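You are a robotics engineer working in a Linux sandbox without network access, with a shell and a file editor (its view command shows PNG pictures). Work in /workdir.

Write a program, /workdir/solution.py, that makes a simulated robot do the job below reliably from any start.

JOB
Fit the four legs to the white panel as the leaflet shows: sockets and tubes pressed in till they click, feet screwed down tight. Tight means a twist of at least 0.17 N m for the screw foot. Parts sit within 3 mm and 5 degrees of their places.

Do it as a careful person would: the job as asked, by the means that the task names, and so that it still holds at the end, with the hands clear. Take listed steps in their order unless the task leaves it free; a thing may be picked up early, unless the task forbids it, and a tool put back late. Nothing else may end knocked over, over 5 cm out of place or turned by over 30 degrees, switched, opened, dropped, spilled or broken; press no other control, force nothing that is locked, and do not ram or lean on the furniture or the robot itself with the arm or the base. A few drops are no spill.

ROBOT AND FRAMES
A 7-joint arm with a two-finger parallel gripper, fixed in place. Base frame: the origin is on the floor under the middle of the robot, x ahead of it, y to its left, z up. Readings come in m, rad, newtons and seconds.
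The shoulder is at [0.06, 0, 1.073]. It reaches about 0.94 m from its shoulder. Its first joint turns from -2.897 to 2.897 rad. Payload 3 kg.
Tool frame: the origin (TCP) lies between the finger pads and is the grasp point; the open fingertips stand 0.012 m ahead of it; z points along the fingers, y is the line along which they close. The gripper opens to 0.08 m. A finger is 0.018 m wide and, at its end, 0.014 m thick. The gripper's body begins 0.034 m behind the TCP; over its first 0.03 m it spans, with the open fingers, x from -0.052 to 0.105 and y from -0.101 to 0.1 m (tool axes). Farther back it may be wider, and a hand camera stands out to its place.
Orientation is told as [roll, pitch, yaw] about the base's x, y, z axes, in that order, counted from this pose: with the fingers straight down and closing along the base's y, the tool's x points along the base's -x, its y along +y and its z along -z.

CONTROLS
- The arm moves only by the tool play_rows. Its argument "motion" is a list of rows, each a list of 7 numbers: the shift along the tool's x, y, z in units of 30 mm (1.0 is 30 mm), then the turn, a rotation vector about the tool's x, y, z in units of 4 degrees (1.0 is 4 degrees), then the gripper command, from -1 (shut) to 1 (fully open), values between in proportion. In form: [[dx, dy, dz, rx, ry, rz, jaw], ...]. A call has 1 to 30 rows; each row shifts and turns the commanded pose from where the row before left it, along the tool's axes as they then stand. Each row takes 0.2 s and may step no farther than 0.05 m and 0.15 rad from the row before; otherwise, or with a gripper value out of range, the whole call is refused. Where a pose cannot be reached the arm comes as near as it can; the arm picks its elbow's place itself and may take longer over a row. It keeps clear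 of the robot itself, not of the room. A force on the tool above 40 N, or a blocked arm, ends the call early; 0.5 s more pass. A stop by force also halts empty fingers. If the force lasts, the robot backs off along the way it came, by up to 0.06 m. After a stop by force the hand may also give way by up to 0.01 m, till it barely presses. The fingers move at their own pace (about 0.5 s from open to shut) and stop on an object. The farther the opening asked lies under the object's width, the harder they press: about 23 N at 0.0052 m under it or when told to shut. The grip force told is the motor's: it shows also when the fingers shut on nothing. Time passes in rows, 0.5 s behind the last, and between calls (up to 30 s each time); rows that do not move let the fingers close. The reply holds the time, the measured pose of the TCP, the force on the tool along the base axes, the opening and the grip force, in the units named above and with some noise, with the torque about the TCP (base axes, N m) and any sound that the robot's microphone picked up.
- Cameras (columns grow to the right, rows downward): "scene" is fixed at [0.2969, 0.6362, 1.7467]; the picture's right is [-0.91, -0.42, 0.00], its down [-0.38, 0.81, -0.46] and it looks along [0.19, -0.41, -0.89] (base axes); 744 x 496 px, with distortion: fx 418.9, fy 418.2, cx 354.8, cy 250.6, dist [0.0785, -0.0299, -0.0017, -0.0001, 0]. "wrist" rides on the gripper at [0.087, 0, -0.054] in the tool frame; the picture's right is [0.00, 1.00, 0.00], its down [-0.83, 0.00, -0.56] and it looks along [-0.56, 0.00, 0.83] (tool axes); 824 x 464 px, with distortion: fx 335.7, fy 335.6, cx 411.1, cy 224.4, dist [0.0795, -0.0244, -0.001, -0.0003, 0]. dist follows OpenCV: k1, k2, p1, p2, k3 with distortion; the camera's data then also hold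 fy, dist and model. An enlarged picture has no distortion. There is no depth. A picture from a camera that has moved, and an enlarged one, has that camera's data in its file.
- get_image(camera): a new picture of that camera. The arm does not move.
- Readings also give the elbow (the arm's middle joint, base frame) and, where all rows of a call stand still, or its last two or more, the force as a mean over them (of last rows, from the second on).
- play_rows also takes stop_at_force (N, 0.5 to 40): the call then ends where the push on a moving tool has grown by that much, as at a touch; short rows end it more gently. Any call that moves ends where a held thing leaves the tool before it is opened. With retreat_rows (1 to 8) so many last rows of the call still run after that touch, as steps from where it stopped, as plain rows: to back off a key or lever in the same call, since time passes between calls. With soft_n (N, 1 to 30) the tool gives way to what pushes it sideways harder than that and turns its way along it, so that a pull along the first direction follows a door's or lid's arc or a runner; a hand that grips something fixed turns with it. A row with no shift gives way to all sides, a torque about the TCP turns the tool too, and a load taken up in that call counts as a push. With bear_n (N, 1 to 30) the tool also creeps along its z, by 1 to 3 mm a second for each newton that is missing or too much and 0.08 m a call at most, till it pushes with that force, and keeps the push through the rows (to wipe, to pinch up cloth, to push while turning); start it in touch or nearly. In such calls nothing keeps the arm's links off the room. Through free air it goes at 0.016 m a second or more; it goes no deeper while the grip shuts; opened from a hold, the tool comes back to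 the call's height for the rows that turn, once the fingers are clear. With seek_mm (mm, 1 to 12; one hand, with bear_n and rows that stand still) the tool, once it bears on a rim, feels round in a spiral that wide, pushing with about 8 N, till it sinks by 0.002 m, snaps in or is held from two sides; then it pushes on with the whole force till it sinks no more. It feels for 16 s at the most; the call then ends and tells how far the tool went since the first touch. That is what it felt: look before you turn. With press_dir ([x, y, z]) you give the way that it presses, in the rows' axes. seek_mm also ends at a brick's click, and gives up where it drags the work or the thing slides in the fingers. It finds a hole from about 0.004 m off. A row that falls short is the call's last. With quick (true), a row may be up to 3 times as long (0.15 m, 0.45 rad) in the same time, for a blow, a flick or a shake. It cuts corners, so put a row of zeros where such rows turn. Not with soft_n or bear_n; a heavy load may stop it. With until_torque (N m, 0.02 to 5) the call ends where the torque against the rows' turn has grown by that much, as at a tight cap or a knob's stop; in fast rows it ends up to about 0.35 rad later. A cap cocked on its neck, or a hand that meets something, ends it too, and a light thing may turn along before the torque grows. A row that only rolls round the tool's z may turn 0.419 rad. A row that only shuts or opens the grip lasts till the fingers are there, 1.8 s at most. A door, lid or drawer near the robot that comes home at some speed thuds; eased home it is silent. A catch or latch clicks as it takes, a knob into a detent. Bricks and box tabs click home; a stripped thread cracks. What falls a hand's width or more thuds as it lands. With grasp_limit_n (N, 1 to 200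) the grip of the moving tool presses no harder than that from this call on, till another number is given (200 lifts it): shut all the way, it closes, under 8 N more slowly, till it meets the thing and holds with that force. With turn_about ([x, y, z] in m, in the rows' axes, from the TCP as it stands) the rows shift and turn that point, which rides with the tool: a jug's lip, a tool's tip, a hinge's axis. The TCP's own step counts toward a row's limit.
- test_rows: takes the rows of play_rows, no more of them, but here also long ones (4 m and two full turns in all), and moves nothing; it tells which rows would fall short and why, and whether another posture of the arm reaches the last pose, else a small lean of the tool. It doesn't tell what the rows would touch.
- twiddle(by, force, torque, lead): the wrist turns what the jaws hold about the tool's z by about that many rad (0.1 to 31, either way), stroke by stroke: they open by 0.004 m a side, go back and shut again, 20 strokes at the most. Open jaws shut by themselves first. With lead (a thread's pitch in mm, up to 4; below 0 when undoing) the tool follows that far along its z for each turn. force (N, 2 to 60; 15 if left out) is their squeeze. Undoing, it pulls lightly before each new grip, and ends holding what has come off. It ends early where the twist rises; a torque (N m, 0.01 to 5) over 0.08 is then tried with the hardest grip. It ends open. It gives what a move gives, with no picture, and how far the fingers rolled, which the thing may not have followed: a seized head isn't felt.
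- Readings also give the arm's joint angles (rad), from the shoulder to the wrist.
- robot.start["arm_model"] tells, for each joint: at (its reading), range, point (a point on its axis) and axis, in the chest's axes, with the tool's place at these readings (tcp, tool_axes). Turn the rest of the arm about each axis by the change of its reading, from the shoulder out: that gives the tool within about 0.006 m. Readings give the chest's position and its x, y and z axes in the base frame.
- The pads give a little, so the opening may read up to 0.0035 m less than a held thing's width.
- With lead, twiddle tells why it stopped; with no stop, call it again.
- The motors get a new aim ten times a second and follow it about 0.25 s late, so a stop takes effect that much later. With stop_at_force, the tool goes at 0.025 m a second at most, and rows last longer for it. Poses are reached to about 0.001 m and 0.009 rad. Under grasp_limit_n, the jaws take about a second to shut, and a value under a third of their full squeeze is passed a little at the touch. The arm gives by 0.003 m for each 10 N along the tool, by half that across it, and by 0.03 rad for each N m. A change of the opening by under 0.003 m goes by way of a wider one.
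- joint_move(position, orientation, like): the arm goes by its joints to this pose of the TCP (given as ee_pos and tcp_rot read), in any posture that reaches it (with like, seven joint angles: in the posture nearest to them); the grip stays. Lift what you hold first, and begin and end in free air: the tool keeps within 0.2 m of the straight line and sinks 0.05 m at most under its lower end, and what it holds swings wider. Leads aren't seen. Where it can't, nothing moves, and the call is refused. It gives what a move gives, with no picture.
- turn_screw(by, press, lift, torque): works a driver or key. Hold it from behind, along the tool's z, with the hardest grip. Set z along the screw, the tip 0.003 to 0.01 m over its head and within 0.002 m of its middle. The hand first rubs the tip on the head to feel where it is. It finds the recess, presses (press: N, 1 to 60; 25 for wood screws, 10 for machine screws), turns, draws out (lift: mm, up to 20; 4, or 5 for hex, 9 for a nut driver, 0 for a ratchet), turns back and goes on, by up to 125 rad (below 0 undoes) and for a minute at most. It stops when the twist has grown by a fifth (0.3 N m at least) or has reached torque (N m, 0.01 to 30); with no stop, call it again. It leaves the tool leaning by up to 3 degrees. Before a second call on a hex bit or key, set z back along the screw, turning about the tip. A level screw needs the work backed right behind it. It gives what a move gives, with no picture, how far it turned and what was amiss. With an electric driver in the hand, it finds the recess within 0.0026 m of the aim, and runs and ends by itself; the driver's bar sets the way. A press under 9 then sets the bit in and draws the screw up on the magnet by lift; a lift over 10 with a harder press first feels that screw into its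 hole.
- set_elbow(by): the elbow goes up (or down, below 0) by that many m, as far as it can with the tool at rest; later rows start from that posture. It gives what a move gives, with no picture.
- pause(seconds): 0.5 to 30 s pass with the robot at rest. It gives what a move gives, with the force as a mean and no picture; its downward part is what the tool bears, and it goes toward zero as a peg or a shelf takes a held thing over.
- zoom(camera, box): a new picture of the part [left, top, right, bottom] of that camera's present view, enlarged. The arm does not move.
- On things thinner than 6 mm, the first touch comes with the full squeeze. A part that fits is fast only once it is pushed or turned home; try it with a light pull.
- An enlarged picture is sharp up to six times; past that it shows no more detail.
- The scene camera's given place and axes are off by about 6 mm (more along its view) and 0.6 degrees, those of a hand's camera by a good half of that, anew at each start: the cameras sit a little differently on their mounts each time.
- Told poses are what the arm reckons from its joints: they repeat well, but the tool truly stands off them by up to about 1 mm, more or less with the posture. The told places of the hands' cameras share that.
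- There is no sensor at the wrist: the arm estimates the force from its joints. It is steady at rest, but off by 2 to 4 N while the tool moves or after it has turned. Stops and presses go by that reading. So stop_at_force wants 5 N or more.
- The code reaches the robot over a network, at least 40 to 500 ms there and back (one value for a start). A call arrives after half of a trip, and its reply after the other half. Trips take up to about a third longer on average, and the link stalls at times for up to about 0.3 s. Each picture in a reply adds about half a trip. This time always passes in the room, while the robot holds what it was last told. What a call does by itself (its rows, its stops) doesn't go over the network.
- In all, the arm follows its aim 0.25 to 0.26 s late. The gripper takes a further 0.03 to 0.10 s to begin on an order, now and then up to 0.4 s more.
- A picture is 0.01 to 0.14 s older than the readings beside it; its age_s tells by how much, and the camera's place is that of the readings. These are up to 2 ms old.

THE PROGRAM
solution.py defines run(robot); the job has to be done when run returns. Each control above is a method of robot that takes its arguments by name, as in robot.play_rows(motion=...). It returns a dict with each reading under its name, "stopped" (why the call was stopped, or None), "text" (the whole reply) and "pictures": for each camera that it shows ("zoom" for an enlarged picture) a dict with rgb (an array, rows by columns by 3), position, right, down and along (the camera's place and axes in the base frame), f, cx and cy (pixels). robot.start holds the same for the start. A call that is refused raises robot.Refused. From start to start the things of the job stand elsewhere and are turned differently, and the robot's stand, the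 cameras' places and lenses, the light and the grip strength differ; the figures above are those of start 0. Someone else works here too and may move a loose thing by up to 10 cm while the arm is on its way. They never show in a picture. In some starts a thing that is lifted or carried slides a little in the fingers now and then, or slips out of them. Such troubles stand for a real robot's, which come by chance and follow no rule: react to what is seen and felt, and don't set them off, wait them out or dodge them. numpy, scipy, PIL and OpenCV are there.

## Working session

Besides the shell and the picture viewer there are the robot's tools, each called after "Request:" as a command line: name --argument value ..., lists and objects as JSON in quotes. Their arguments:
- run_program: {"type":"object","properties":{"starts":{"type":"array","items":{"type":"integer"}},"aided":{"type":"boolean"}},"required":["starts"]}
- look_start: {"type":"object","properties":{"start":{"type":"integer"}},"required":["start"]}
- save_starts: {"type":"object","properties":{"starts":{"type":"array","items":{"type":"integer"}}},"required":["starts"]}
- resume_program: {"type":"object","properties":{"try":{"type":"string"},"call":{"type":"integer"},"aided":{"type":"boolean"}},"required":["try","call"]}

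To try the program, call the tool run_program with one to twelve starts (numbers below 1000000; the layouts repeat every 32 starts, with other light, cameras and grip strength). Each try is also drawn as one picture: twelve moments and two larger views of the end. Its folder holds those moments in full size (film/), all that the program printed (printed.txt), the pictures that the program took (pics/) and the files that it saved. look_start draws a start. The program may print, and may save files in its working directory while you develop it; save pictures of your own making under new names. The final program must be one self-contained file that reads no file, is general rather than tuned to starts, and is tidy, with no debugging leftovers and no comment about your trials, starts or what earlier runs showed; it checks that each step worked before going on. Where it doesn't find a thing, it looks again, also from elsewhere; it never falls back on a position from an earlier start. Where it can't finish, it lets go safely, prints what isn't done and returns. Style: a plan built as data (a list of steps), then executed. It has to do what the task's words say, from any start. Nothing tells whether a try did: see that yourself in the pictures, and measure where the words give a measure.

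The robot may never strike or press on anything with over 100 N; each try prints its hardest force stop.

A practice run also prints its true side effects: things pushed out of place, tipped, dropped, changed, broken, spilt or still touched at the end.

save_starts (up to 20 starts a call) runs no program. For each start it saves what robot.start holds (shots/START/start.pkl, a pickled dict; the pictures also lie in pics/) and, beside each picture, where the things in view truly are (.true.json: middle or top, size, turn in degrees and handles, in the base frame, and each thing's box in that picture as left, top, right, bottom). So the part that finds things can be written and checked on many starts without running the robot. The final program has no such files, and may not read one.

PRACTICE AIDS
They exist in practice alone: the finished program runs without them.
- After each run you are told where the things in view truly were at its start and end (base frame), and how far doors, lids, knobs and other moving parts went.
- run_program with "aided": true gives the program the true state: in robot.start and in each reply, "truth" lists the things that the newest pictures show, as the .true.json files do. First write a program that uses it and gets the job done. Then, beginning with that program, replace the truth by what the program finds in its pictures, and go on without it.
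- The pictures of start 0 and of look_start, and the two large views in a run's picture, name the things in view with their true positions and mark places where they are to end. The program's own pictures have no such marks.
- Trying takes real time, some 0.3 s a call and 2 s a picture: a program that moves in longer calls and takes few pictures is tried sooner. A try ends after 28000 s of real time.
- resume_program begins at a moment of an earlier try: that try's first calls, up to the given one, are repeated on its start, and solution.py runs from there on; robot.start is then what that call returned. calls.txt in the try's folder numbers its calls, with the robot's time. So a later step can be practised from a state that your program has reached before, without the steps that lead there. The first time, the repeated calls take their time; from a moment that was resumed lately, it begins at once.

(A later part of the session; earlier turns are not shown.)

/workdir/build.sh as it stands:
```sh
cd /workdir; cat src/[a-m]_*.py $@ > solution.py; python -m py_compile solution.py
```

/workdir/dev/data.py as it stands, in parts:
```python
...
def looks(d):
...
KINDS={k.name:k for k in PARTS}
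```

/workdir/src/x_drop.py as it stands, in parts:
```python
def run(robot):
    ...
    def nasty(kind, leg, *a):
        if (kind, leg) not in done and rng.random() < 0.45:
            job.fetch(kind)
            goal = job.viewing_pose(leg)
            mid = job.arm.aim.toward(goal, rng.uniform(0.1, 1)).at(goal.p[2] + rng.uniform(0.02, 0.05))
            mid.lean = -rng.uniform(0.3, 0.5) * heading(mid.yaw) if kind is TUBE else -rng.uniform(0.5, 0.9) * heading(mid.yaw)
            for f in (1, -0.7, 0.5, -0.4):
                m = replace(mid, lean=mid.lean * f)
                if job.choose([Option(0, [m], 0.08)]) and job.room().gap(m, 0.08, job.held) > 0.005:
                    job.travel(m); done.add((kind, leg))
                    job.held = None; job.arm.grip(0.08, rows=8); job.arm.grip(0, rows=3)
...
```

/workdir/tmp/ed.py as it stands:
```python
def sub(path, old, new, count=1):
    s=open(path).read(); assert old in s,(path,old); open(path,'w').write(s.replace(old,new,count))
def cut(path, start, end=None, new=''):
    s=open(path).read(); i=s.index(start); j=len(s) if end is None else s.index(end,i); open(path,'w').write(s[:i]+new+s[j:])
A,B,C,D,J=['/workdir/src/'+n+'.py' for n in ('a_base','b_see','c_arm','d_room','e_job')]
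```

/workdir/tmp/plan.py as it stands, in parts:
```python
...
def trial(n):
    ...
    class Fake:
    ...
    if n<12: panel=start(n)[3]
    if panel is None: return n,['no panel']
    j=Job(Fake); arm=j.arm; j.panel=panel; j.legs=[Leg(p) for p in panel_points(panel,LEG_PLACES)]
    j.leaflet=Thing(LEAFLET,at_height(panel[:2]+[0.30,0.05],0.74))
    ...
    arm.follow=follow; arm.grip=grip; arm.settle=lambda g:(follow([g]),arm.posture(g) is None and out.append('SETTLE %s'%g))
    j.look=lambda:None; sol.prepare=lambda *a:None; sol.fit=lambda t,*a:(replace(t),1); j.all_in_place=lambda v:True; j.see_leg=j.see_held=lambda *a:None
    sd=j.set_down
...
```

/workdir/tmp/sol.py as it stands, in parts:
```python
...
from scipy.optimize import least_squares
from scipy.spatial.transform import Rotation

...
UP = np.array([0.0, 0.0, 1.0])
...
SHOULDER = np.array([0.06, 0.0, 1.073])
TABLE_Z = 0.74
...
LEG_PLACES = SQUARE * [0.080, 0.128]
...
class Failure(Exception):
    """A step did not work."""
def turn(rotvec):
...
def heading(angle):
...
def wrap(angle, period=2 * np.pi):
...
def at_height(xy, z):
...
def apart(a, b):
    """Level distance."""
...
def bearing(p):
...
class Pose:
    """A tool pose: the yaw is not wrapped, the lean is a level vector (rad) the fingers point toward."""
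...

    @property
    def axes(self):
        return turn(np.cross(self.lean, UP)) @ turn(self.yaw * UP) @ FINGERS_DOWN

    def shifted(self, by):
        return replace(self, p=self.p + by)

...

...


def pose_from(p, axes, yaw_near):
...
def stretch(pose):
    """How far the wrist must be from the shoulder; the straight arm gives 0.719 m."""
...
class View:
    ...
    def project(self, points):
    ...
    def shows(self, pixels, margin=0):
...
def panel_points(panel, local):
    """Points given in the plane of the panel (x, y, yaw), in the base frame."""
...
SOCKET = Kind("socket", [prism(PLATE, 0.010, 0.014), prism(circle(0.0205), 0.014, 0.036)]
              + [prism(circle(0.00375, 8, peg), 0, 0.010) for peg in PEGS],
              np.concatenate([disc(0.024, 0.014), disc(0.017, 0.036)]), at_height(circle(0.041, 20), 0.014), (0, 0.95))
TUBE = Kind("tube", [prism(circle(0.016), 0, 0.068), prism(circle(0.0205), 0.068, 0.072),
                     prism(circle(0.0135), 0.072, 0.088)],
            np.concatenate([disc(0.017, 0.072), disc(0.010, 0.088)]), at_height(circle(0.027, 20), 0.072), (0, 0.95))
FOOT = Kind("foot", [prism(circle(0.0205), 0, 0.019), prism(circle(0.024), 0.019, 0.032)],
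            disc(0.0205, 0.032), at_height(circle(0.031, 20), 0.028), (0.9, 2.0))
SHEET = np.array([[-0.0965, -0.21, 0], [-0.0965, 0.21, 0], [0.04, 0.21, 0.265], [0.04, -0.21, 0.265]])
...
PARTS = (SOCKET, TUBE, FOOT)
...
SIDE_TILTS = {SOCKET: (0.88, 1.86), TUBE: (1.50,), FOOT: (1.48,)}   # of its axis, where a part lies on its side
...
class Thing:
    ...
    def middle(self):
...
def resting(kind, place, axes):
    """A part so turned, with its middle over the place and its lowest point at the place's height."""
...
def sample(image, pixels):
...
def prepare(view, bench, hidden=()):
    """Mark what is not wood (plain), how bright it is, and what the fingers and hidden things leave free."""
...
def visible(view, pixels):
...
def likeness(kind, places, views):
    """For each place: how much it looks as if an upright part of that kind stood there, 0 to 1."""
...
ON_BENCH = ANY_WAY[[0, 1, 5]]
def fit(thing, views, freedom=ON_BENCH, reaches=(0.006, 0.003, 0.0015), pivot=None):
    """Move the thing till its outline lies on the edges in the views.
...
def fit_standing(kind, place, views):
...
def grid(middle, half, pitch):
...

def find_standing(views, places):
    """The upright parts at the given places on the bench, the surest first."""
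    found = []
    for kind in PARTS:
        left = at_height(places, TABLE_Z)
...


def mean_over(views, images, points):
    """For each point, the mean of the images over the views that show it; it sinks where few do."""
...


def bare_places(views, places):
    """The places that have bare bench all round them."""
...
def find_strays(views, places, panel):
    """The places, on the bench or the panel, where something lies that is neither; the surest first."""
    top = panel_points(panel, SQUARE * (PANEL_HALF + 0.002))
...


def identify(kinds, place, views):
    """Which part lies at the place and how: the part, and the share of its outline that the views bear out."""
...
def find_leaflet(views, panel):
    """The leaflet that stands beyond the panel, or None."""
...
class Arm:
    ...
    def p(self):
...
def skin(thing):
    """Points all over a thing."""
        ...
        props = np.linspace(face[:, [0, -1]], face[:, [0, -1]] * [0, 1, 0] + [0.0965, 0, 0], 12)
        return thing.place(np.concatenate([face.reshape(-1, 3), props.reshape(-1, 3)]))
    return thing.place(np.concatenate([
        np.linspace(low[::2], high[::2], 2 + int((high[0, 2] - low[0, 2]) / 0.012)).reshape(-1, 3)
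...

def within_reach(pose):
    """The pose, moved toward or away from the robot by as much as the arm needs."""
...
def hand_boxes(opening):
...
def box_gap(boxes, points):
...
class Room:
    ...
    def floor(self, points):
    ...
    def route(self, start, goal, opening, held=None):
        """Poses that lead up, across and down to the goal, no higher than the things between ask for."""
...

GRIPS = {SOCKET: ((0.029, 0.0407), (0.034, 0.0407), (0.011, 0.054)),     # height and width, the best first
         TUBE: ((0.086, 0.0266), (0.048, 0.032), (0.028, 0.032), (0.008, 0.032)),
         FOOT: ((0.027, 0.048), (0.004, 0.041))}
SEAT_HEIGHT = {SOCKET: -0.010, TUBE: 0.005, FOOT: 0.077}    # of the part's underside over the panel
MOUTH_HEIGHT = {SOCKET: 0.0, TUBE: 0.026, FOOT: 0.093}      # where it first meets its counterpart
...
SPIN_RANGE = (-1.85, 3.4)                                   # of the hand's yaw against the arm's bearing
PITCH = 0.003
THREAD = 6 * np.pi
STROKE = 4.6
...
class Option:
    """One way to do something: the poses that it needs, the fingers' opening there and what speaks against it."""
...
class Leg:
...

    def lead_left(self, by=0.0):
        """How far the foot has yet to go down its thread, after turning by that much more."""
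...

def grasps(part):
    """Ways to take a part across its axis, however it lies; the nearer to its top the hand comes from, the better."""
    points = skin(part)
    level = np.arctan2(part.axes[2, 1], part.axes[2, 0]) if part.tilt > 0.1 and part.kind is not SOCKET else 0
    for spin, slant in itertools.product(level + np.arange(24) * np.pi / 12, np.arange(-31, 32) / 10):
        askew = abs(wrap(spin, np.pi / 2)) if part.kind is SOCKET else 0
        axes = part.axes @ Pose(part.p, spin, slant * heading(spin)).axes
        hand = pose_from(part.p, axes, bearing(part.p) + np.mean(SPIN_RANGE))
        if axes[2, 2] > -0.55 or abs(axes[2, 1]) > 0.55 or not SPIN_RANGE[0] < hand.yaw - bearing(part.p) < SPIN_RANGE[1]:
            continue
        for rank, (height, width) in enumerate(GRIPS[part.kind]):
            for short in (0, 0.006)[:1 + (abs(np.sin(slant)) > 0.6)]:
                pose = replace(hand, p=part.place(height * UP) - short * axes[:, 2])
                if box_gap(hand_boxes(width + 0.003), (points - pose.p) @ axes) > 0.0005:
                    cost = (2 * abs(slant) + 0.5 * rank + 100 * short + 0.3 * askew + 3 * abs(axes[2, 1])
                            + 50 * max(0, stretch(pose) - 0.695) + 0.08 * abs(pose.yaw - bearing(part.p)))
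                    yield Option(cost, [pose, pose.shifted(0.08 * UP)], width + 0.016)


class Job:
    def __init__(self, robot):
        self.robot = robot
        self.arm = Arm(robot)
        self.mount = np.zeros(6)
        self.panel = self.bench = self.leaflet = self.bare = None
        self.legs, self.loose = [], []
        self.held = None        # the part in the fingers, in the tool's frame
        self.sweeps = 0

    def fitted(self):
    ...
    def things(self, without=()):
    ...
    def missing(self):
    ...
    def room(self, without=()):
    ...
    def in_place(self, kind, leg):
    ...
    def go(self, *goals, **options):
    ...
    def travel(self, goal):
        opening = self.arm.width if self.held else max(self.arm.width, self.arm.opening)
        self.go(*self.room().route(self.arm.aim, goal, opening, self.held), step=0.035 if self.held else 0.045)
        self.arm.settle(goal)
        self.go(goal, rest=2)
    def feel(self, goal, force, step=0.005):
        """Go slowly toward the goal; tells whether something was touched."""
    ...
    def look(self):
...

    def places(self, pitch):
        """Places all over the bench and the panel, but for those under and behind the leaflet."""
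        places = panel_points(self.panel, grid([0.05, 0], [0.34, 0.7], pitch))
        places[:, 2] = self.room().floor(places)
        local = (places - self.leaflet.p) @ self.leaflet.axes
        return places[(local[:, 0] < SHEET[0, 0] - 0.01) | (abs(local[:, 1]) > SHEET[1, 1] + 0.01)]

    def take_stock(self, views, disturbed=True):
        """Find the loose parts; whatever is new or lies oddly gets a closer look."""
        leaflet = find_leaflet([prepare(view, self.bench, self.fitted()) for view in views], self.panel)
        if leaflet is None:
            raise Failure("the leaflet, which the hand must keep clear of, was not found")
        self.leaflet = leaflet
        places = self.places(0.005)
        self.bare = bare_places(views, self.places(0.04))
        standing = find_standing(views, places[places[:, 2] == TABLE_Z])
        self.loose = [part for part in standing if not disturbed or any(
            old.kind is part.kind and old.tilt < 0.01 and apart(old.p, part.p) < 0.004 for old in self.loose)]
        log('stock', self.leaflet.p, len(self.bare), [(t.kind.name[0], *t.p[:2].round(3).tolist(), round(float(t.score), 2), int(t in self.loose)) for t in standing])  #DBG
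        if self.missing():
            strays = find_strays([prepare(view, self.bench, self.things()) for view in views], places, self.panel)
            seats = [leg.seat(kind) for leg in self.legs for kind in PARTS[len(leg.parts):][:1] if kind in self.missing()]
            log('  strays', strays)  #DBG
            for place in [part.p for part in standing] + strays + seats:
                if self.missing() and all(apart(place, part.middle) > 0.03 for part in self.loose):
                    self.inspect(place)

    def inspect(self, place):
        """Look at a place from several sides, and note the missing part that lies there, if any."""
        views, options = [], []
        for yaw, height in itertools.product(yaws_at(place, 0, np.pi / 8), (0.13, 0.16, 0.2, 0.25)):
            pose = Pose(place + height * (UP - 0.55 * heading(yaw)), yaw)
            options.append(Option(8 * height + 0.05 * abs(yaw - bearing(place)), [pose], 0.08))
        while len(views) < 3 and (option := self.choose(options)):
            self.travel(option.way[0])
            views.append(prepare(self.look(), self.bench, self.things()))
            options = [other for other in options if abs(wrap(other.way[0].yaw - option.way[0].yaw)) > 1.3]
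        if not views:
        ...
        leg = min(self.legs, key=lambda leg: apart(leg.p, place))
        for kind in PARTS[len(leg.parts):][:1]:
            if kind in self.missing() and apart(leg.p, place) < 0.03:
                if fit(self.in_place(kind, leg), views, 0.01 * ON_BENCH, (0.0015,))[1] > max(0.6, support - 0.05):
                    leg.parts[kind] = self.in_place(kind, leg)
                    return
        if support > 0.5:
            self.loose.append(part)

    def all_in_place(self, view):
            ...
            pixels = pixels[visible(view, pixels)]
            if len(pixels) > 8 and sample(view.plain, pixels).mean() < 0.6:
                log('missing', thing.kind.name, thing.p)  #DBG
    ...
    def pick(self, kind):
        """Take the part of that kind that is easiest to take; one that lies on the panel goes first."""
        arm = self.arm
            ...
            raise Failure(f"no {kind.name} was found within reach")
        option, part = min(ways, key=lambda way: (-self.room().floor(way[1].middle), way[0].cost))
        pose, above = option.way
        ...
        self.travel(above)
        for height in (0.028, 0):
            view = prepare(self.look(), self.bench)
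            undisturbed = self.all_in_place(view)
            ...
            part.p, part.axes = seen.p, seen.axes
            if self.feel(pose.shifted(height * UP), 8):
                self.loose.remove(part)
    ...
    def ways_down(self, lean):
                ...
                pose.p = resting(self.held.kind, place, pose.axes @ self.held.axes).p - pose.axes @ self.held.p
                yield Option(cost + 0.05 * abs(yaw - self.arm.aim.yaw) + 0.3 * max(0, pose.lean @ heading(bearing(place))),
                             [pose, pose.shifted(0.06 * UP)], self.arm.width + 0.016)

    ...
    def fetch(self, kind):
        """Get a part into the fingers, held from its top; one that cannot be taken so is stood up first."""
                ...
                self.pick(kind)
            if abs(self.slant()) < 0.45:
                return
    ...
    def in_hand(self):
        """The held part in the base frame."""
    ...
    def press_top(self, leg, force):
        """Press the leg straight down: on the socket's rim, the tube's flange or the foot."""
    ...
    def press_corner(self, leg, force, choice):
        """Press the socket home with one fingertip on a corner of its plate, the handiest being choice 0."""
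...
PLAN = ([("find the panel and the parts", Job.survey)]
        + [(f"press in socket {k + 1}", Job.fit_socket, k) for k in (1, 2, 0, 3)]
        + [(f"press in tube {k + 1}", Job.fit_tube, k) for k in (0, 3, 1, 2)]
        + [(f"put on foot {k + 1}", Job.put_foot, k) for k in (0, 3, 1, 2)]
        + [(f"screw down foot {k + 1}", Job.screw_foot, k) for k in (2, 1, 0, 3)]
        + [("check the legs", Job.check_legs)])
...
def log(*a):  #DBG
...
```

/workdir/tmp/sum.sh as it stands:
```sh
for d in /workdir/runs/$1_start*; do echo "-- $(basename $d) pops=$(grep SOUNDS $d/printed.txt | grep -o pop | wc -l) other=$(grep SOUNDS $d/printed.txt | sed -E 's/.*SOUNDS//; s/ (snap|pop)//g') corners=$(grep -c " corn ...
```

```bash
cd /workdir && python - <<'EOF'
exec(open('/workdir/tmp/ed.py').read())
cut(D,"    return thing.place(np.concatenate([\n        np.linspace(low[::2]","def within_reach",'''    points = []
    for low, high in (np.split(corners, 2) for corners in thing.kind.solids):
        ring = np.concatenate([low, low[:1]])
        length = np.r_[0, apart(ring[1:], ring[:-1]).cumsum()]
        ring = np.stack([np.interp(np.arange(0, length[-1], 0.007), length, ring[:, k]) for k in (0, 1)], axis=1)
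        heights = np.linspace(low[0, 2], high[0, 2], 2 + int((high[0, 2] - low[0, 2]) / 0.012))
        points += [at_height(ring, z) for z in heights]
    return thing.place(np.concatenate(points))


''')
cut(J,"GRIPS = {","SEAT_HEIGHT",'''GRIPS = {SOCKET: ((0.029, 0.0407), (0.011, 0.054)),         # height and width; the first is for fitting
         TUBE: ((0.086, 0.0266), (0.048, 0.032), (0.028, 0.032), (0.008, 0.032)),
         FOOT: ((0.027, 0.048), (0.004, 0.041))}
MOST_SLANT = 0.45                                           # of the hand against a part that it fits
''')
cut(J,"def grasps(part):","class Job:",'''def grasps(part):
    """Ways to take a part across its axis, however it lies; the nearer to its top the hand comes from, the better."""
    points, ahead = skin(part), bearing(part.p)
    level = np.arctan2(part.axes[2, 1], part.axes[2, 0]) if part.tilt > 0.1 and part.kind is not SOCKET else 0
    for spin, slant in itertools.product(level + np.arange(24) * np.pi / 12, np.arange(-31, 32) / 10):
        axes = part.axes @ Pose(part.p, spin, slant * heading(spin)).axes
        hand, roll = pose_from(part.p, axes, ahead + np.mean(SPIN_RANGE)), axes[2, 1]
        if axes[2, 2] > -0.55 or abs(roll) > 0.55 or not SPIN_RANGE[0] < hand.yaw - ahead < SPIN_RANGE[1]:
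            continue
        askew = abs(wrap(spin, np.pi / 2)) * (part.kind is SOCKET)
        cost = 2 * abs(slant) + 3 * abs(roll) + 0.3 * askew + 0.08 * abs(hand.yaw - ahead)
        back = UP - roll * axes[:, 1]
        for (rank, (height, width)), shallow in itertools.product(enumerate(GRIPS[part.kind]), (0, 0.006)):
            if (rank and abs(slant) < MOST_SLANT) or (shallow and abs(np.sin(slant)) < 0.6):
                continue
            if rank == 0 and part.kind is not FOOT:
                height += max(0.0, 0.013 * (np.cos(slant) - 1) + 0.0095 * abs(np.sin(slant)))
            pose = replace(hand, p=part.place(height * UP) - shallow * axes[:, 2])
            if all(box_gap(hand_boxes(width + spare), (points - pose.p - lift * back) @ axes) > 0.0005
                   for lift, spare in ((0, 0.003), (0.012, 0.012), (0.025, 0.012))):
                yield Option(cost + 0.5 * rank + 100 * shallow + 50 * max(0, stretch(pose) - 0.695),
                             [pose, pose.shifted(0.08 * back)], width + 0.016)


''')
sub(J,"        for height in (0.028, 0):\n","        for lift in (0.35 * (above.p - pose.p), 0):\n")
sub(J,"            if self.feel(pose.shifted(height * UP), 8):","            if self.feel(pose.shifted(lift), 8):")
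sub(J,"if abs(self.slant()) < 0.45:","if abs(self.slant()) < MOST_SLANT:")
sub(J,'''        """Take the part of that kind that is easiest to take; one that lies on the panel goes first."""''','''        """Take the part of that kind that is easiest to take; one that is on the panel or lies over goes first."""''')
sub(J,"key=lambda way: (-self.room().floor(way[1].middle), way[0].cost))","key=lambda way: (-self.room().floor(way[1].middle), way[1].tilt < 0.1, way[0].cost))")
sub(J,'''        self.go(*self.room().route(self.arm.aim, goal, opening, self.held), step=0.035 if self.held else 0.045)
''','''        pace = CARRYING if self.held else {}
        self.go(*self.room().route(self.arm.aim, goal, opening, self.held), **pace)
''')
sub(J,"PITCH = 0.003\n",'CARRYING = {"step": 0.012, "spin": 0.08}                    # a row, with a part in the fingers\nPITCH = 0.003\n')
sub(J,'''                yield Option(cost + 0.05 * abs(yaw - self.arm.aim.yaw) + 0.3 * max(0, pose.lean @ heading(bearing(place))),
''','''                top_away = pose.axes @ self.held.axes[:, 2] @ heading(bearing(place))
                yield Option(cost + 0.05 * abs(yaw - self.arm.aim.yaw) + top_away,
''')
cut(B,"def find_standing(views, places):","def mean_over",'''def peaks(places, scores, least, spacing):
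    """The best of the places, that far apart, with their scores; the best first."""
    while len(scores) and scores.max() > least:
        near = apart(places, places[scores.argmax()]) < spacing
        yield places[near & (scores > 0.85 * scores.max())].mean(axis=0), scores.max()
        places, scores = places[~near], scores[~near]


def find_standing(views, places):
    """The upright parts at the given places on the bench, the surest first."""
    found = []
    for kind in PARTS:
        left = places
        for view in views:
            pixels = view.project(left + kind.within.mean(axis=0))
            left = left[~visible(view, pixels) | (sample(view.plain, pixels) > 0.3)]
        for place, score in itertools.islice(peaks(left, likeness(kind, left, views), 0.35, 0.04), 8):
            part, support = fit_standing(kind, place, [view for view in views if view.shows(view.project(place))])
            if support > 0.45:
                found.append((part, score * support))
    parts = []
    for part, score in sorted(found, key=by_support, reverse=True):
        part.score = score  #DBG
        if all(apart(part.p, other.p) > 0.038 for other in parts):
            parts.append(part)
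    return parts


''')
sub(B,'''    """The places, on the bench or the panel, where something lies that is neither; the surest first."""''','''    """The places, on the bench or the panel, where something lies that is neither, and how well it stands out."""''')
cut(B,"    found = []\n    while len(scores) and scores.max() > 0.45","def identify","    return places, scores\n\n\n")
cut(J,"    def places(self, pitch):","    def inspect(self",'''    def places(self, pitch):
        """Places within reach all over the bench and the panel, but for those under and behind the leaflet."""
        places = panel_points(self.panel, grid([0.05, 0], [0.34, 0.7], pitch))
        places[:, 2] = self.room().floor(places)
        local = (places - self.leaflet.p) @ self.leaflet.axes
        clear = (local[:, 0] < SHEET[0, 0] - 0.01) | (abs(local[:, 1]) > SHEET[1, 1] + 0.01)
        return places[clear & (apart(places, SHOULDER) < 0.97)]

    def take_stock(self, views, disturbed=True):
        """Find the loose parts; after a disturbance, whatever is new gets a closer look."""
        def strays():
            return find_strays([prepare(view, self.bench, self.things()) for view in views], places, self.panel)

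        leaflet = find_leaflet([prepare(view, self.bench, self.fitted()) for view in views], self.panel)
        if leaflet is None:
            raise Failure("the leaflet, which the hand must keep clear of, was not found")
        self.leaflet = leaflet
        self.bare = bare_places(views, self.places(0.04))
        places = self.places(0.005)
        standing = find_standing(views, places[places[:, 2] == TABLE_Z])
        known = [fit(part, views, reaches=(0.003, 0.0015)) for part in self.loose]
        self.loose = [part for part, support in known if support > 0.55] if disturbed else standing
        log('stock', self.leaflet.p, len(self.bare), [round(float(s), 2) for _, s in known], [(t.kind.name[0], *t.p[:2].round(3).tolist(), round(float(t.score), 2)) for t in standing])  #DBG
        if self.missing():
            odd, scores = strays()
            new = KDTree(self.background).query(odd)[0] > 0.015
            suspects = [part.p for part in standing]
            suspects += [place for place, _ in itertools.islice(peaks(odd[new], scores[new], 0.4, 0.06), 5)]
            log('  strays', np.array(suspects[len(standing):]).round(3).tolist())  #DBG
            suspects += [leg.p for leg in self.legs if leg.next_kind in self.missing()]
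            for place in suspects:
                if self.missing() and all(apart(place, part.middle) > 0.03 for part in self.loose):
                    self.inspect(place)
        if not disturbed and not self.missing():
            self.background = strays()[0]

''')
sub(J,'''        for kind in PARTS[len(leg.parts):][:1]:
            if kind in self.missing() and apart(leg.p, place) < 0.03:
                if fit(self.in_place(kind, leg), views, 0.01 * ON_BENCH, (0.0015,))[1] > max(0.6, support - 0.05):
                    leg.parts[kind] = self.in_place(kind, leg)
                    return
        if support > 0.5:
''','''        if leg.next_kind in self.missing() and apart(leg.p, place) < 0.03:
            seated = self.in_place(leg.next_kind, leg)
            if fit(seated, views, 0.01 * ON_BENCH, (0.0015,))[1] > max(0.6, support - 0.05):
                leg.parts[seated.kind] = seated
                return
        if support > (0.52 if len(views) > 1 else 0.7):
''')
sub(J,'''    def lead_left(self, by=0.0):''','''    @property
    def next_kind(self):
        return (PARTS + (None,))[len(self.parts)]

    def lead_left(self, by=0.0):''')
sub(J,'''        self.held = None        # the part in the fingers, in the tool's frame
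''','''        self.held = None                        # the part in the fingers, in the tool's frame
        self.background = np.zeros((0, 3))      # places that did not look like the bench from the outset
''')
sub(J,"            if len(pixels) > 8 and sample(view.plain, pixels).mean() < 0.6:","            if len(pixels) > 8 and sample(view.plain, pixels).mean() < (0.6 if thing.tilt < 0.1 else 0.15):")
sub(A,"from scipy.spatial.transform","from scipy.spatial import KDTree\nfrom scipy.spatial.transform")
EOF
cat > tmp/t16.py <<'EOF'
# offline: first stock + later sweeps
exec(open('/workdir/dev/data.py').read())
import sol, multiprocessing as mp
def one(d):
    get,panel,b,ts=looks(d); out=[]
    sol.log=lambda *a: out.append(' '.join(str(x) for x in a))
    j=Job.__new__(Job); j.panel=panel; j.bench=b; j.legs=[Leg(p) for p in panel_points(panel,LEG_PLACES)]; j.loose=[]; j.leaflet=None; j.background=np.zeros((0,3))
    j.inspect=lambda p: out.append('INSPECT %s'%p)
    L=open(d+'/printed.txt').read().split('\n'); T=[float(l.split()[0]) for l in L if ' stock ' in l]
    k=[i for i,t in enumerate(ts) if t<T[0]+0.06][-10:-4]
    V=[get(ts[i]) for i in k]; t0=time.time(); j.take_stock(V,False)
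    sc={kind.name[0]:sorted(round(float(t.score),2) for t in j.loose if t.kind is kind) for kind in PARTS}
    kn=[round(float(fit(p,[prepare(v,b) for v in V],reaches=(0.003,0.0015))[1]),2) for p in j.loose[-3:]]
    return '%s %s bg %d known %s %.0fs %s'%(d[-11:],sc,len(j.background),kn,time.time()-t0,[o for o in out if 'strays' in o])
with mp.Pool(2) as p:
    for r in p.imap(one,sorted(glob.glob('/workdir/runs/%s_start*'%(sys.argv[1] if len(sys.argv)>1 else '07[69]')))): print(r)
EOF
export OMP_NUM_THREADS=1; python tmp/t16.py
```

```text
076_start37 {'s': [0.71, 0.72, 0.72, 0.74], 't': [0.73, 0.76, 0.82, 0.83], 'f': [0.76, 0.79, 0.79, 0.82]} bg 5013 known [0.84, 0.81, 0.81] 3s []
076_start39 {'s': [0.79, 0.81, 0.83, 0.86], 't': [0.75, 0.83, 0.84, 0.91], 'f': [0.71, 0.77, 0.83, 0.89]} bg 5717 known [0.95, 0.97, 0.92] 5s []
076_start41 {'s': [0.74, 0.75, 0.77, 0.78], 't': [0.77, 0.81, 0.85, 0.9], 'f': [0.79, 0.81, 0.83, 0.87]} bg 5972 known [0.87, 0.8, 0.85] 3s []
076_start43 {'s': [0.74, 0.75, 0.78, 0.79], 't': [0.7, 0.84, 0.85, 0.85], 'f': [0.72, 0.84, 0.84, 0.85]} bg 6069 known [0.81, 0.89, 0.96] 3s []
076_start44 {'s': [0.66, 0.74, 0.8, 0.83], 't': [0.63, 0.77, 0.8, 0.83], 'f': [0.74, 0.8, 0.84, 0.85]} bg 5882 known [0.93, 0.82, 0.92] 4s []
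076_start45 {'s': [0.72, 0.75, 0.77, 0.8], 't': [0.74, 0.8, 0.85, 0.87], 'f': [0.73, 0.77, 0.8, 0.8]} bg 6092 known [0.99, 0.92, 0.83] 3s []
076_start48 {'s': [0.7, 0.74, 0.79, 0.8], 't': [0.71, 0.76, 0.83, 0.86], 'f': [0.76, 0.77, 0.78, 0.84]} bg 5479 known [0.83, 1.0, 0.76] 3s []
076_start51 {'s': [0.74, 0.77, 0.79, 0.81], 't': [0.72, 0.76, 0.81, 0.82], 'f': [0.75, 0.79, 0.83, 0.83]} bg 4932 known [0.98, 0.81, 0.99] 3s []
076_start52 {'s': [0.74, 0.75, 0.78, 0.81], 't': [0.67, 0.71, 0.82, 0.84], 'f': [0.55, 0.8, 0.83, 0.83]} bg 5570 known [1.0, 0.84, 0.69] 3s []
076_start55 {'s': [0.73, 0.75, 0.79, 0.8], 't': [0.75, 0.81, 0.83, 0.86], 'f': [0.69, 0.76, 0.83, 0.88]} bg 5802 known [0.82, 0.82, 0.93] 4s []
076_start59 {'s': [0.7, 0.75, 0.77, 0.78], 't': [0.73, 0.78, 0.79, 0.89], 'f': [0.8, 0.83, 0.85, 0.85]} bg 5988 known [0.83, 1.0, 0.82] 3s []
076_start63 {'s': [0.7, 0.76, 0.8, 0.8], 't': [0.73, 0.76, 0.79, 0.81], 'f': [0.56, 0.68, 0.78, 0.79]} bg 5797 known [0.78, 0.88, 0.65] 3s []
079_start32 {'s': [0.73, 0.75, 0.78, 0.79], 't': [0.71, 0.81, 0.84, 0.89], 'f': [0.76, 0.8, 0.8, 0.8]} bg 6009 known [0.8, 0.82, 0.99] 4s []
079_start34 {'s': [0.76, 0.77, 0.78, 0.81], 't': [0.79, 0.8, 0.84, 0.86], 'f': [0.71, 0.79, 0.81, 0.81]} bg 5657 known [0.87, 0.88, 0.81] 3s []
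079_start35 {'s': [0.68, 0.74, 0.76, 0.77], 't': [0.58, 0.75, 0.75, 0.79], 'f': [0.72, 0.72, 0.76, 0.8]} bg 5474 known [0.89, 0.78, 0.84] 3s []
079_start36 {'s': [0.72, 0.73, 0.73, 0.8], 't': [0.78, 0.82, 0.83, 0.87], 'f': [0.75, 0.77, 0.77, 0.82]} bg 6020 known [0.9, 0.81, 0.83] 3s []
079_start38 {'s': [0.77, 0.8, 0.83, 0.83], 't': [0.75, 0.77, 0.79, 0.85], 'f': [0.79, 0.81, 0.86, 0.87]} bg 5805 known [0.85, 0.97, 0.87] 4s []
079_start39 {'s': [0.8, 0.81, 0.82, 0.86], 't': [0.72, 0.82, 0.82, 0.9], 'f': [0.69, 0.78, 0.83, 0.88]} bg 5719 known [0.95, 0.98, 0.89] 3s []
079_start45 {'s': [0.7, 0.76, 0.8, 0.8], 't': [0.73, 0.81, 0.87, 0.87], 'f': [0.74, 0.79, 0.79, 0.83]} bg 6088 known [0.89, 0.99, 0.8] 4s []
079_start55 {'s': [0.76, 0.76, 0.79, 0.82], 't': [0.74, 0.8, 0.84, 0.86], 'f': [0.73, 0.78, 0.81, 0.82]} bg 5809 known [0.84, 1.0, 0.94] 3s []
```

```bash
cd /workdir && python - <<'EOF'
s=open('/workdir/tmp/plan.py').read()
i=s.index("    j.look=lambda:None;"); 
s=s[:i]+'''    j.look=lambda:None; sol.prepare=lambda *a:None; sol.fit=lambda t,*a:(replace(t),1); j.all_in_place=lambda v:True; j.see_leg=j.see_held=lambda *a:True
    lg0=j.let_go; last=[]
    def let_go():
        if j.held: last[:]=[j.in_hand()]
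        lg0()
    def inspect(place):
        h=last[0]; z=h.axes[:,2]; toward=np.arctan2(z[1],z[0]); t=h.tilt
        table={SOCKET:[(0.7,0),(1.1,0.88),(2.3,1.86),(4,np.pi)],TUBE:[(0.27,0),(2.9,1.5),(4,np.pi)],FOOT:[(0.75,0),(2.1,1.48),(4,np.pi)]}[h.kind]
        t=[b for a,b in table if t<a][0]
        j.loose.append(resting(h.kind,place,turn(toward*UP)@turn([0,t,0])))
    j.let_go=let_go; j.inspect=inspect; j.look_again=j.stand_clear
    j.secure=lambda leg:(j.press_top(leg,8),j.press_corner(leg,8,0)) if len(leg.parts)>1 and (leg.tight or len(leg.parts)==2) else None
    j.tighten=lambda leg:True
    return j,out,T
def nominal(n):
    j,out,T=trial(n); t=time.time()
    for name,action,*a in PLAN[1:-1]:
        try: action(j,*a)
        except Failure as e: out.append('FAIL %s: %s'%(name,e)); j.held=None
    return n,['%d %.0fs'%(len(T),time.time()-t)]+out
def lying(seed):
    rng=np.random.default_rng(seed); j,out,T=trial(seed%12); k=rng.integers(0,12); t=time.time()
    for name,action,a in PLAN[1:k+2]:
        kind=KINDS[name.split()[2]]; leg=j.legs[a]; part=[p for p in j.loose if p.kind is kind]
        if not part: return seed,['skip']
        part=part[0]; j.loose.remove(part); leg.parts[kind]=j.in_place(kind,leg)
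    del leg.parts[kind]; room=j.room()
    while True:
        p=part.p+rng.uniform(0,0.8)*(leg.p-part.p)+at_height(rng.normal(0,0.05,2),0); p[2]=room.floor(p)
        tilt=rng.choice(SIDE_TILTS[kind]+((np.pi,) if kind is not TUBE else ()))
        q=resting(kind,p,turn(rng.uniform(0,7)*UP)@turn([0,tilt,0])); sk=skin(q)
        if (sk[:,2]-room.floor(sk)).min()>-0.001 and KDTree(room.points).query(sk)[0].min()>0.005 and (p-at_height(j.panel,0))@heading(j.panel[2])>-0.22: break
    j.loose=[t for t in j.loose if t.kind is not kind]+[q]; j.missing=lambda:[]
    try: j.fetch(kind); r='ok'
    except Failure as e: r='FAIL %s'%e
    n=sum(o.startswith('set down') for o in out)
    return seed,['%s %s rel %s tilt %.1f dir %s n=%d %s %.0fs'%(kind.name,q.middle[:2].round(2),(q.middle[:2]-j.panel[:2]).round(2),q.tilt,q.axes[:2,2].round(1),n,r,time.time()-t)]+[o for o in out if 'UNREACH' in o or 'SETTLE' in o or 'stood' in r][:6]
if __name__=='__main__':
  with mp.Pool(os.cpu_count(),maxtasksperchild=1) as p:
    if sys.argv[1:2]==['lying']: it=p.imap(lying,range(int(sys.argv[2])) if len(sys.argv)==3 else map(int,sys.argv[2:]))
    else: it=p.imap(nominal,[int(a) for a in sys.argv[1:]] or range(32))
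    for n,out in it: print(n,'\\n     '.join(out))
'''
s=s.replace("    if panel is None: return n,['no panel']\n","    if panel is None: panel=np.array([0.6,0.05,0]); out.append('no panel')\n")
open('/workdir/tmp/plan.py','w').write(s)
EOF
export OMP_NUM_THREADS=1; timeout 550 python tmp/plan.py lying 80 > tmp/lying.txt; grep -c " ok " tmp/lying.txt; grep -vE " n=[012] ok" tmp/lying.txt | cut -c1-170; grep " ok " tmp/lying.txt | awk '{print $NF}' | sort -n | tail -3
```

```text
79
14 socket [0.59 0.15] rel [-0.  0.] tilt 3.1 dir [-0. -0.] n=3 ok 3s
21 socket [0.52 0.49] rel [-0.08  0.39] tilt 3.1 dir [-0. -0.] n=3 ok 4s
38 socket [0.68 0.42] rel [0.08 0.27] tilt 1.9 dir [0.9 0.2] n=3 ok 3s
42 socket [ 0.61 -0.01] rel [0.19 0.27] tilt 3.1 dir [0. 0.] n=3 ok 4s
46 tube [ 0.51 -0.07] rel [-0.08 -0.21] tilt 1.5 dir [1.  0.3] n=0 FAIL no tube was found within reach 1s
51 tube [ 0.83 -0.1 ] rel [ 0.18 -0.1 ] tilt 1.5 dir [ 0.4 -0.9] n=0 FAIL no tube was found within reach 1s
     UNREACH [ 0.75817439 -0.01969495  0.82470198] 2.02 [ 0.61669733 -0.23403843  0.        ] s0.524
4s
4s
4s
```

```bash
cd /workdir && export OMP_NUM_THREADS=1; timeout 570 python tmp/plan.py > tmp/nom.txt; grep -E "FAIL|UNREACH|SETTLE|no panel|corner" tmp/nom.txt | cut -c1-150; grep -cE "^[0-9]+ " tmp/nom.txt; grep -c "set down" tmp/nom.txt; grep -E "^[0-9]+ " tmp/nom.txt | head -5;  grep pick tmp/nom.txt | awk '{print $(NF-2)}' | sort -n | tail -5
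```

```text
     corner [np.float64(1.76)]
     no panel
     no panel
     corner [np.float64(1.81)]
     corner [np.float64(1.85)]
32
8
0 12 30s
1 12 24s
2 12 26s
3 13 20s
4 13 30s
1.72
1.76
1.86
2.14
3.49
```

```bash
cd /workdir && sed -i 's/rng.random() < 0.45/rng.random() < (0.5 if kind is FOOT else 0.3)/; /^            break$/d' src/x_drop.py && tail -8 src/x_drop.py && bash build.sh src/x_drop.py
```

```text
        done.add((kind, leg))
        insert(kind, leg, *a)
    job.insert = nasty
    bad = set()
    for step in PLAN[:13]:
        if step[-1] not in bad and not carry_out(job, *step):
            print('GAVE UP', step[0]); bad.add(step[-1]); carry_out(job, "let go", Job.give_up)
    log_end(job)
```

Request:
run_program --starts '[32,34,37,39,41,45]' --aided true

```text
start 32: the program ran to its end; ended at 1192 s after 575 calls; force stops 0; side effects: none; picture: runs/080_start32/film.png
truly, at the start (base frame, m): leg socket middle [0.394, 0.358, 0.758], turned -14.0 degrees; leg tube middle [0.556, -0.484, 0.784], turned 91.0 degrees; screw foot middle [0.357, -0.147, 0.756], turned 36.0 degrees; leg socket middle [0.456, 0.568, 0.758], turned 165.0 degrees; leg tube middle [0.404, -0.231, 0.784], turned -44.0 degrees; screw foot middle [0.457, -0.373, 0.756], turned -13.0 degrees; leg socket middle [0.632, 0.318, 0.758], turned -81.0 degrees; leg tube middle [0.589, -0.265, 0.784], turned -87.0 degrees; screw foot middle [0.644, -0.431, 0.756], turned -23.0 degrees; leg socket middle [0.564, 0.43, 0.758], turned -77.0 degrees; leg tube middle [0.738, -0.271, 0.784], turned -23.0 degrees; screw foot middle [0.494, -0.235, 0.756], turned -125.0 degrees
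truly, at the end (base frame, m): leg socket middle [0.466, 0.178, 0.766], turned -90.0 degrees; leg tube middle [0.466, 0.178, 0.807], turned 91.0 degrees; screw foot middle [0.357, -0.147, 0.756], turned 36.0 degrees; leg socket middle [0.626, -0.078, 0.766], turned -180.0 degrees; leg tube middle [0.626, -0.078, 0.807], turned 107.0 degrees; screw foot middle [0.466, 0.178, 0.86], turned 165.0 degrees; leg socket middle [0.466, -0.078, 0.766], turned -90.0 degrees; leg tube middle [0.626, 0.178, 0.807], turned -128.0 degrees; screw foot middle [0.626, 0.178, 0.86], turned -55.0 degrees; leg socket middle [0.626, 0.178, 0.766], turned 90.0 degrees; leg tube middle [0.84, -0.4, 0.759], turned -75.0 degrees; screw foot middle [0.626, -0.078, 0.86], turned 8.0 degrees; bottom panel middle [0.546, 0.05, 0.749], turned -90.0 degrees; leaflet middle [0.873, 0.099, 0.873], turned -89.0 degrees

start 34: the program ran to its end; ended at 1248 s after 669 calls; force stops 0; side effects: none; picture: runs/080_start34/film.png
truly, at the start (base frame, m): leg socket middle [0.441, 0.519, 0.758], turned -76.0 degrees; leg tube middle [0.614, -0.198, 0.784], turned -176.0 degrees; screw foot middle [0.489, -0.107, 0.756], turned -18.0 degrees; leg socket middle [0.737, 0.409, 0.758], turned 172.0 degrees; leg tube middle [0.702, -0.11, 0.784], turned 11.0 degrees; screw foot middle [0.409, -0.016, 0.756], turned -142.0 degrees; leg socket middle [0.628, 0.449, 0.758], turned -173.0 degrees; leg tube middle [0.43, -0.217, 0.784], turned -61.0 degrees; screw foot middle [0.605, -0.346, 0.756], turned 93.0 degrees; leg socket middle [0.599, 0.533, 0.758], turned 177.0 degrees; leg tube middle [0.728, -0.246, 0.784], turned 168.0 degrees; screw foot middle [0.51, -0.245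, 0.756], turned 66.0 degrees; bottom panel middle [0.596, 0.15, 0.749], turned -90.0 degrees
truly, at the end (base frame, m): leg socket middle [0.676, 0.022, 0.766], turned 0.0 degrees; leg tube middle [0.676, 0.022, 0.807], turned -48.0 degrees; screw foot middle [0.676, 0.022, 0.86], turned 142.0 degrees; leg socket middle [0.516, 0.278, 0.766], turned -179.0 degrees; leg tube middle [0.516, 0.278, 0.807], turned -45.0 degrees; screw foot middle [0.516, 0.022, 0.86], turned -100.0 degrees; leg socket middle [0.676, 0.278, 0.766], turned 0.0 degrees; leg tube middle [0.516, 0.022, 0.807], turned 20.0 degrees; leg socket middle [0.516, 0.022, 0.766], turned 90.0 degrees; screw foot middle [0.516, 0.278, 0.86], turned -24.0 degrees; bottom panel middle [0.596, 0.15, 0.749], turned -90.0 degrees

start 37: the program ran to its end; ended at 1653 s after 836 calls; force stops 0; side effects: plinth foot1 on the floor; picture: runs/080_start37/film.png
truly, at the start (base frame, m): leg socket middle [0.589, 0.463, 0.758], turned 177.0 degrees; leg tube middle [0.878, -0.112, 0.784], turned -17.0 degrees; screw foot middle [0.646, -0.169, 0.756], turned 150.0 degrees; leg socket middle [0.516, 0.187, 0.758], turned -178.0 degrees; leg tube middle [0.791, -0.3, 0.784], turned 115.0 degrees; screw foot middle [0.542, -0.262, 0.756], turned -30.0 degrees; leg socket middle [0.652, 0.382, 0.758], turned -5.0 degrees; leg tube middle [0.898, -0.184, 0.784], turned 176.0 degrees; screw foot middle [0.541, -0.408, 0.756], turned 35.0 degrees; leg socket middle [0.605, 0.549, 0.758], turned 92.0 degrees; leg tube middle [0.896, -0.273, 0.784], turned 20.0 degrees; screw foot middle [0.667, -0.279, 0.756], turned 87.0 degrees
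truly, at the end (base frame, m): leg socket middle [0.616, -0.028, 0.766], turned 90.0 degrees; leg tube middle [0.616, 0.228, 0.807], turned 32.0 degrees; screw foot middle [0.776, 0.228, 0.86], turned 148.0 degrees; leg socket middle [0.616, 0.228, 0.766], turned 180.0 degrees; leg tube middle [0.776, 0.228, 0.807], turned 68.0 degrees; leg socket middle [0.776, -0.028, 0.766], turned 90.0 degrees; leg tube middle [0.776, -0.028, 0.807], turned 61.0 degrees; screw foot middle [0.616, 0.228, 0.86], turned -43.0 degrees; leg socket middle [0.776, 0.228, 0.766], turned 90.0 degrees; leg tube middle [0.616, -0.028, 0.807], turned 129.0 degrees; screw foot middle [0.776, -0.028, 0.86], turned -134.0 degrees; bottom panel middle [0.696, 0.1, 0.749], turned -90.0 degrees

start 39: the program ran to its end; ended at 1513 s after 780 calls; force stops 0; side effects: none; picture: runs/080_start39/film.png
truly, at the start (base frame, m): leg socket middle [0.645, 0.476, 0.758], turned 77.0 degrees; leg tube middle [0.789, -0.09, 0.784], turned 30.0 degrees; screw foot middle [0.419, -0.214, 0.756], turned 107.0 degrees; leg socket middle [0.398, 0.434, 0.758], turned -153.0 degrees; leg tube middle [0.792, -0.232, 0.784], turned 159.0 degrees; screw foot middle [0.589, -0.086, 0.756], turned 50.0 degrees; leg socket middle [0.362, 0.249, 0.758], turned 119.0 degrees; leg tube middle [0.575, -0.203, 0.784], turned 105.0 degrees; screw foot middle [0.496, -0.113, 0.756], turned 131.0 degrees; leg socket middle [0.483, 0.494, 0.758], turned -172.0 degrees; leg tube middle [0.672, -0.185, 0.784], turned -125.0 degrees; screw foot middle [0.536, -0.359, 0.756], turned 65.0 degrees; bottom panel middle [0.546, 0.15, 0.749], turned -90.0 degrees
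truly, at the end (base frame, m): leg socket middle [0.466, 0.278, 0.766], turned -90.0 degrees; leg tube middle [0.626, 0.022, 0.807], turned -17.0 degrees; screw foot middle [0.466, 0.022, 0.86], turned 30.0 degrees; leg socket middle [0.626, 0.022, 0.766], turned -90.0 degrees; leg tube middle [0.466, 0.022, 0.807], turned -144.0 degrees; screw foot middle [0.466, 0.278, 0.86], turned 69.0 degrees; leg socket middle [0.626, 0.278, 0.766], turned 0.0 degrees; leg tube middle [0.466, 0.278, 0.807], turned 84.0 degrees; screw foot middle [0.626, 0.022, 0.86], turned -96.0 degrees; leg socket middle [0.466, 0.022, 0.766], turned 180.0 degrees; leg tube middle [0.626, 0.278, 0.807], turned -176.0 degrees; screw foot middle [0.626, 0.278, 0.86], turned -162.0 degrees; bottom panel middle [0.546, 0.15, 0.749], turned -90.0 degrees

start 41: the program ran to its end; ended at 1463 s after 779 calls; force stops 2, the hardest at 40 N; side effects: none; picture: runs/080_start41/film.png
truly, at the start (base frame, m): leg socket middle [0.677, 0.359, 0.758], turned 172.0 degrees; leg tube middle [0.42, -0.001, 0.784], turned -66.0 degrees; screw foot middle [0.554, -0.416, 0.756], turned 92.0 degrees; leg socket middle [0.557, 0.357, 0.758], turned 175.0 degrees; leg tube middle [0.875, -0.236, 0.784], turned 11.0 degrees; screw foot middle [0.497, -0.233, 0.756], turned -82.0 degrees; leg socket middle [0.648, 0.443, 0.758], turned 22.0 degrees; leg tube middle [0.646, -0.164, 0.784], turned -95.0 degrees; screw foot middle [0.425, -0.22, 0.756], turned -167.0 degrees; leg socket middle [0.692, 0.567, 0.758], turned 0.0 degrees; leg tube middle [0.829, -0.109, 0.784], turned 51.0 degrees; screw foot middle [0.569, -0.194, 0.756], turned 82.0 degrees
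truly, at the end (base frame, m): leg socket middle [0.676, -0.028, 0.766], turned -90.0 degrees; leg tube middle [0.676, -0.028, 0.807], turned 66.0 degrees; screw foot middle [0.676, 0.228, 0.86], turned 68.0 degrees; leg socket middle [0.516, -0.028, 0.766], turned 0.0 degrees; leg tube middle [0.516, -0.028, 0.807], turned 95.0 degrees; screw foot middle [0.676, -0.028, 0.86], turned 60.0 degrees; leg socket middle [0.676, 0.228, 0.766], turned 0.0 degrees; leg tube middle [0.676, 0.228, 0.807], turned -121.0 degrees; screw foot middle [0.516, -0.028, 0.86], turned 144.0 degrees; leg socket middle [0.516, 0.228, 0.766], turned -90.0 degrees; leg tube middle [0.516, 0.228, 0.807], turned -40.0 degrees; screw foot middle [0.516, 0.228, 0.86], turned 62.0 degrees; bottom panel middle [0.596, 0.1, 0.749], turned -90.0 degrees

start 45: the program ran to its end; ended at 1007 s after 559 calls; force stops 0; side effects: none; picture: runs/080_start45/film.png
truly, at the start (base frame, m): leg socket middle [0.474, 0.334, 0.758], turned -25.0 degrees; leg tube middle [0.412, -0.012, 0.784], turned 59.0 degrees; screw foot middle [0.42, -0.202, 0.756], turned 2.0 degrees; leg socket middle [0.677, 0.401, 0.758], turned 19.0 degrees; leg tube middle [0.695, -0.306, 0.784], turned -92.0 degrees; screw foot middle [0.508, -0.228, 0.756], turned 152.0 degrees; leg socket middle [0.613, 0.295, 0.758], turned -100.0 degrees; leg tube middle [0.702, -0.218, 0.784], turned -155.0 degrees; screw foot middle [0.882, -0.185, 0.756], turned -175.0 degrees; leg socket middle [0.56, 0.51, 0.758], turned 149.0 degrees; leg tube middle [0.587, -0.245, 0.784], turned -142.0 degrees; screw foot middle [0.554, -0.345, 0.756], turned 100.0 degrees; bottom panel middle [0.596, 0.05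, 0.749], turned -90.0 degrees
truly, at the end (base frame, m): leg socket middle [0.516, 0.178, 0.766], turned -90.0 degrees; leg tube middle [0.516, -0.078, 0.807], turned 102.0 degrees; screw foot middle [0.676, -0.078, 0.86], turned 146.0 degrees; leg socket middle [0.516, -0.078, 0.766], turned 0.0 degrees; leg tube middle [0.516, 0.178, 0.807], turned -21.0 degrees; screw foot middle [0.516, 0.178, 0.86], turned 132.0 degrees; leg socket middle [0.676, 0.178, 0.766], turned 0.0 degrees; leg tube middle [0.676, 0.178, 0.807], turned 162.0 degrees; screw foot middle [0.516, -0.078, 0.86], turned -110.0 degrees; leg socket middle [0.676, -0.078, 0.766], turned -180.0 degrees; leg tube middle [0.676, -0.078, 0.807], turned -10.0 degrees; screw foot middle [0.676, 0.178, 0.86], turned 67.0 degrees; bottom panel middle [0.596, 0.05, 0.749], turned -90.0 degrees
```

```bash
cd /workdir; bash tmp/sum.sh 080; grep -H "GAVE UP" runs/080*/printed.txt
```

```text
-- 080_start32 pops=0 other= thud thud corners=0 setdown=1 inspect=6 slid=0
      1 press in socket 1: DROPPED socket
      1 press in socket 1: the socket slipped out of the fingers
      1 press in socket 4: the socket slipped out of the fingers
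      1 press in tube 2: DROPPED tube
      6 press in tube 3: no tube was found within reach
      1 put on foot 4: DROPPED foot
-- 080_start34 pops=0 other= thud thud corners=0 setdown=5 inspect=11 slid=0
      1 press in socket 3: DROPPED socket
      1 press in socket 1: the parts are no longer where they were
      1 press in socket 4: DROPPED socket
      1 press in tube 1: DROPPED tube
      1 press in tube 4: DROPPED tube
      1 put on foot 4: DROPPED foot
-- 080_start37 pops=0 other= thud thud thud thud corners=0 setdown=4 inspect=19 slid=1
      1 press in socket 1: DROPPED socket
      1 press in tube 4: DROPPED tube
      2 press in tube 2: the tube slipped out of the fingers
      1 put on foot 1: DROPPED foot
      1 put on foot 4: the foot slipped out of the fingers
      1 put on foot 3: DROPPED foot
      5 put on foot 3: no foot was found within reach
-- 080_start39 pops=1 other= thud thud thud corners=1 setdown=6 inspect=13 slid=1
      1 press in socket 3: the socket slipped out of the fingers
      1 press in socket 1: DROPPED socket
      1 press in tube 1: DROPPED tube
      1 put on foot 1: DROPPED foot
      1 put on foot 1: the fingers did not close on the foot
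      1 put on foot 1: the foot slipped out of the fingers
      1 put on foot 3: DROPPED foot
-- 080_start41 pops=0 other= thud thud corners=0 setdown=7 inspect=14 slid=2
      1 press in socket 3: DROPPED socket
      1 press in tube 1: DROPPED tube
      1 press in tube 4: DROPPED tube
      1 press in tube 2: the fingers did not close on the tube
      1 put on foot 4: DROPPED foot
      1 put on foot 3: DROPPED foot
      1 put on foot 3: the foot slipped out of the fingers
-- 080_start45 pops=0 other= thud thud corners=0 setdown=5 inspect=8 slid=0
      1 press in tube 1: DROPPED tube
      1 press in tube 4: DROPPED tube
      1 put on foot 1: DROPPED foot
runs/080_start32/printed.txt:GAVE UP press in tube 3
runs/080_start37/printed.txt:GAVE UP put on foot 3
```

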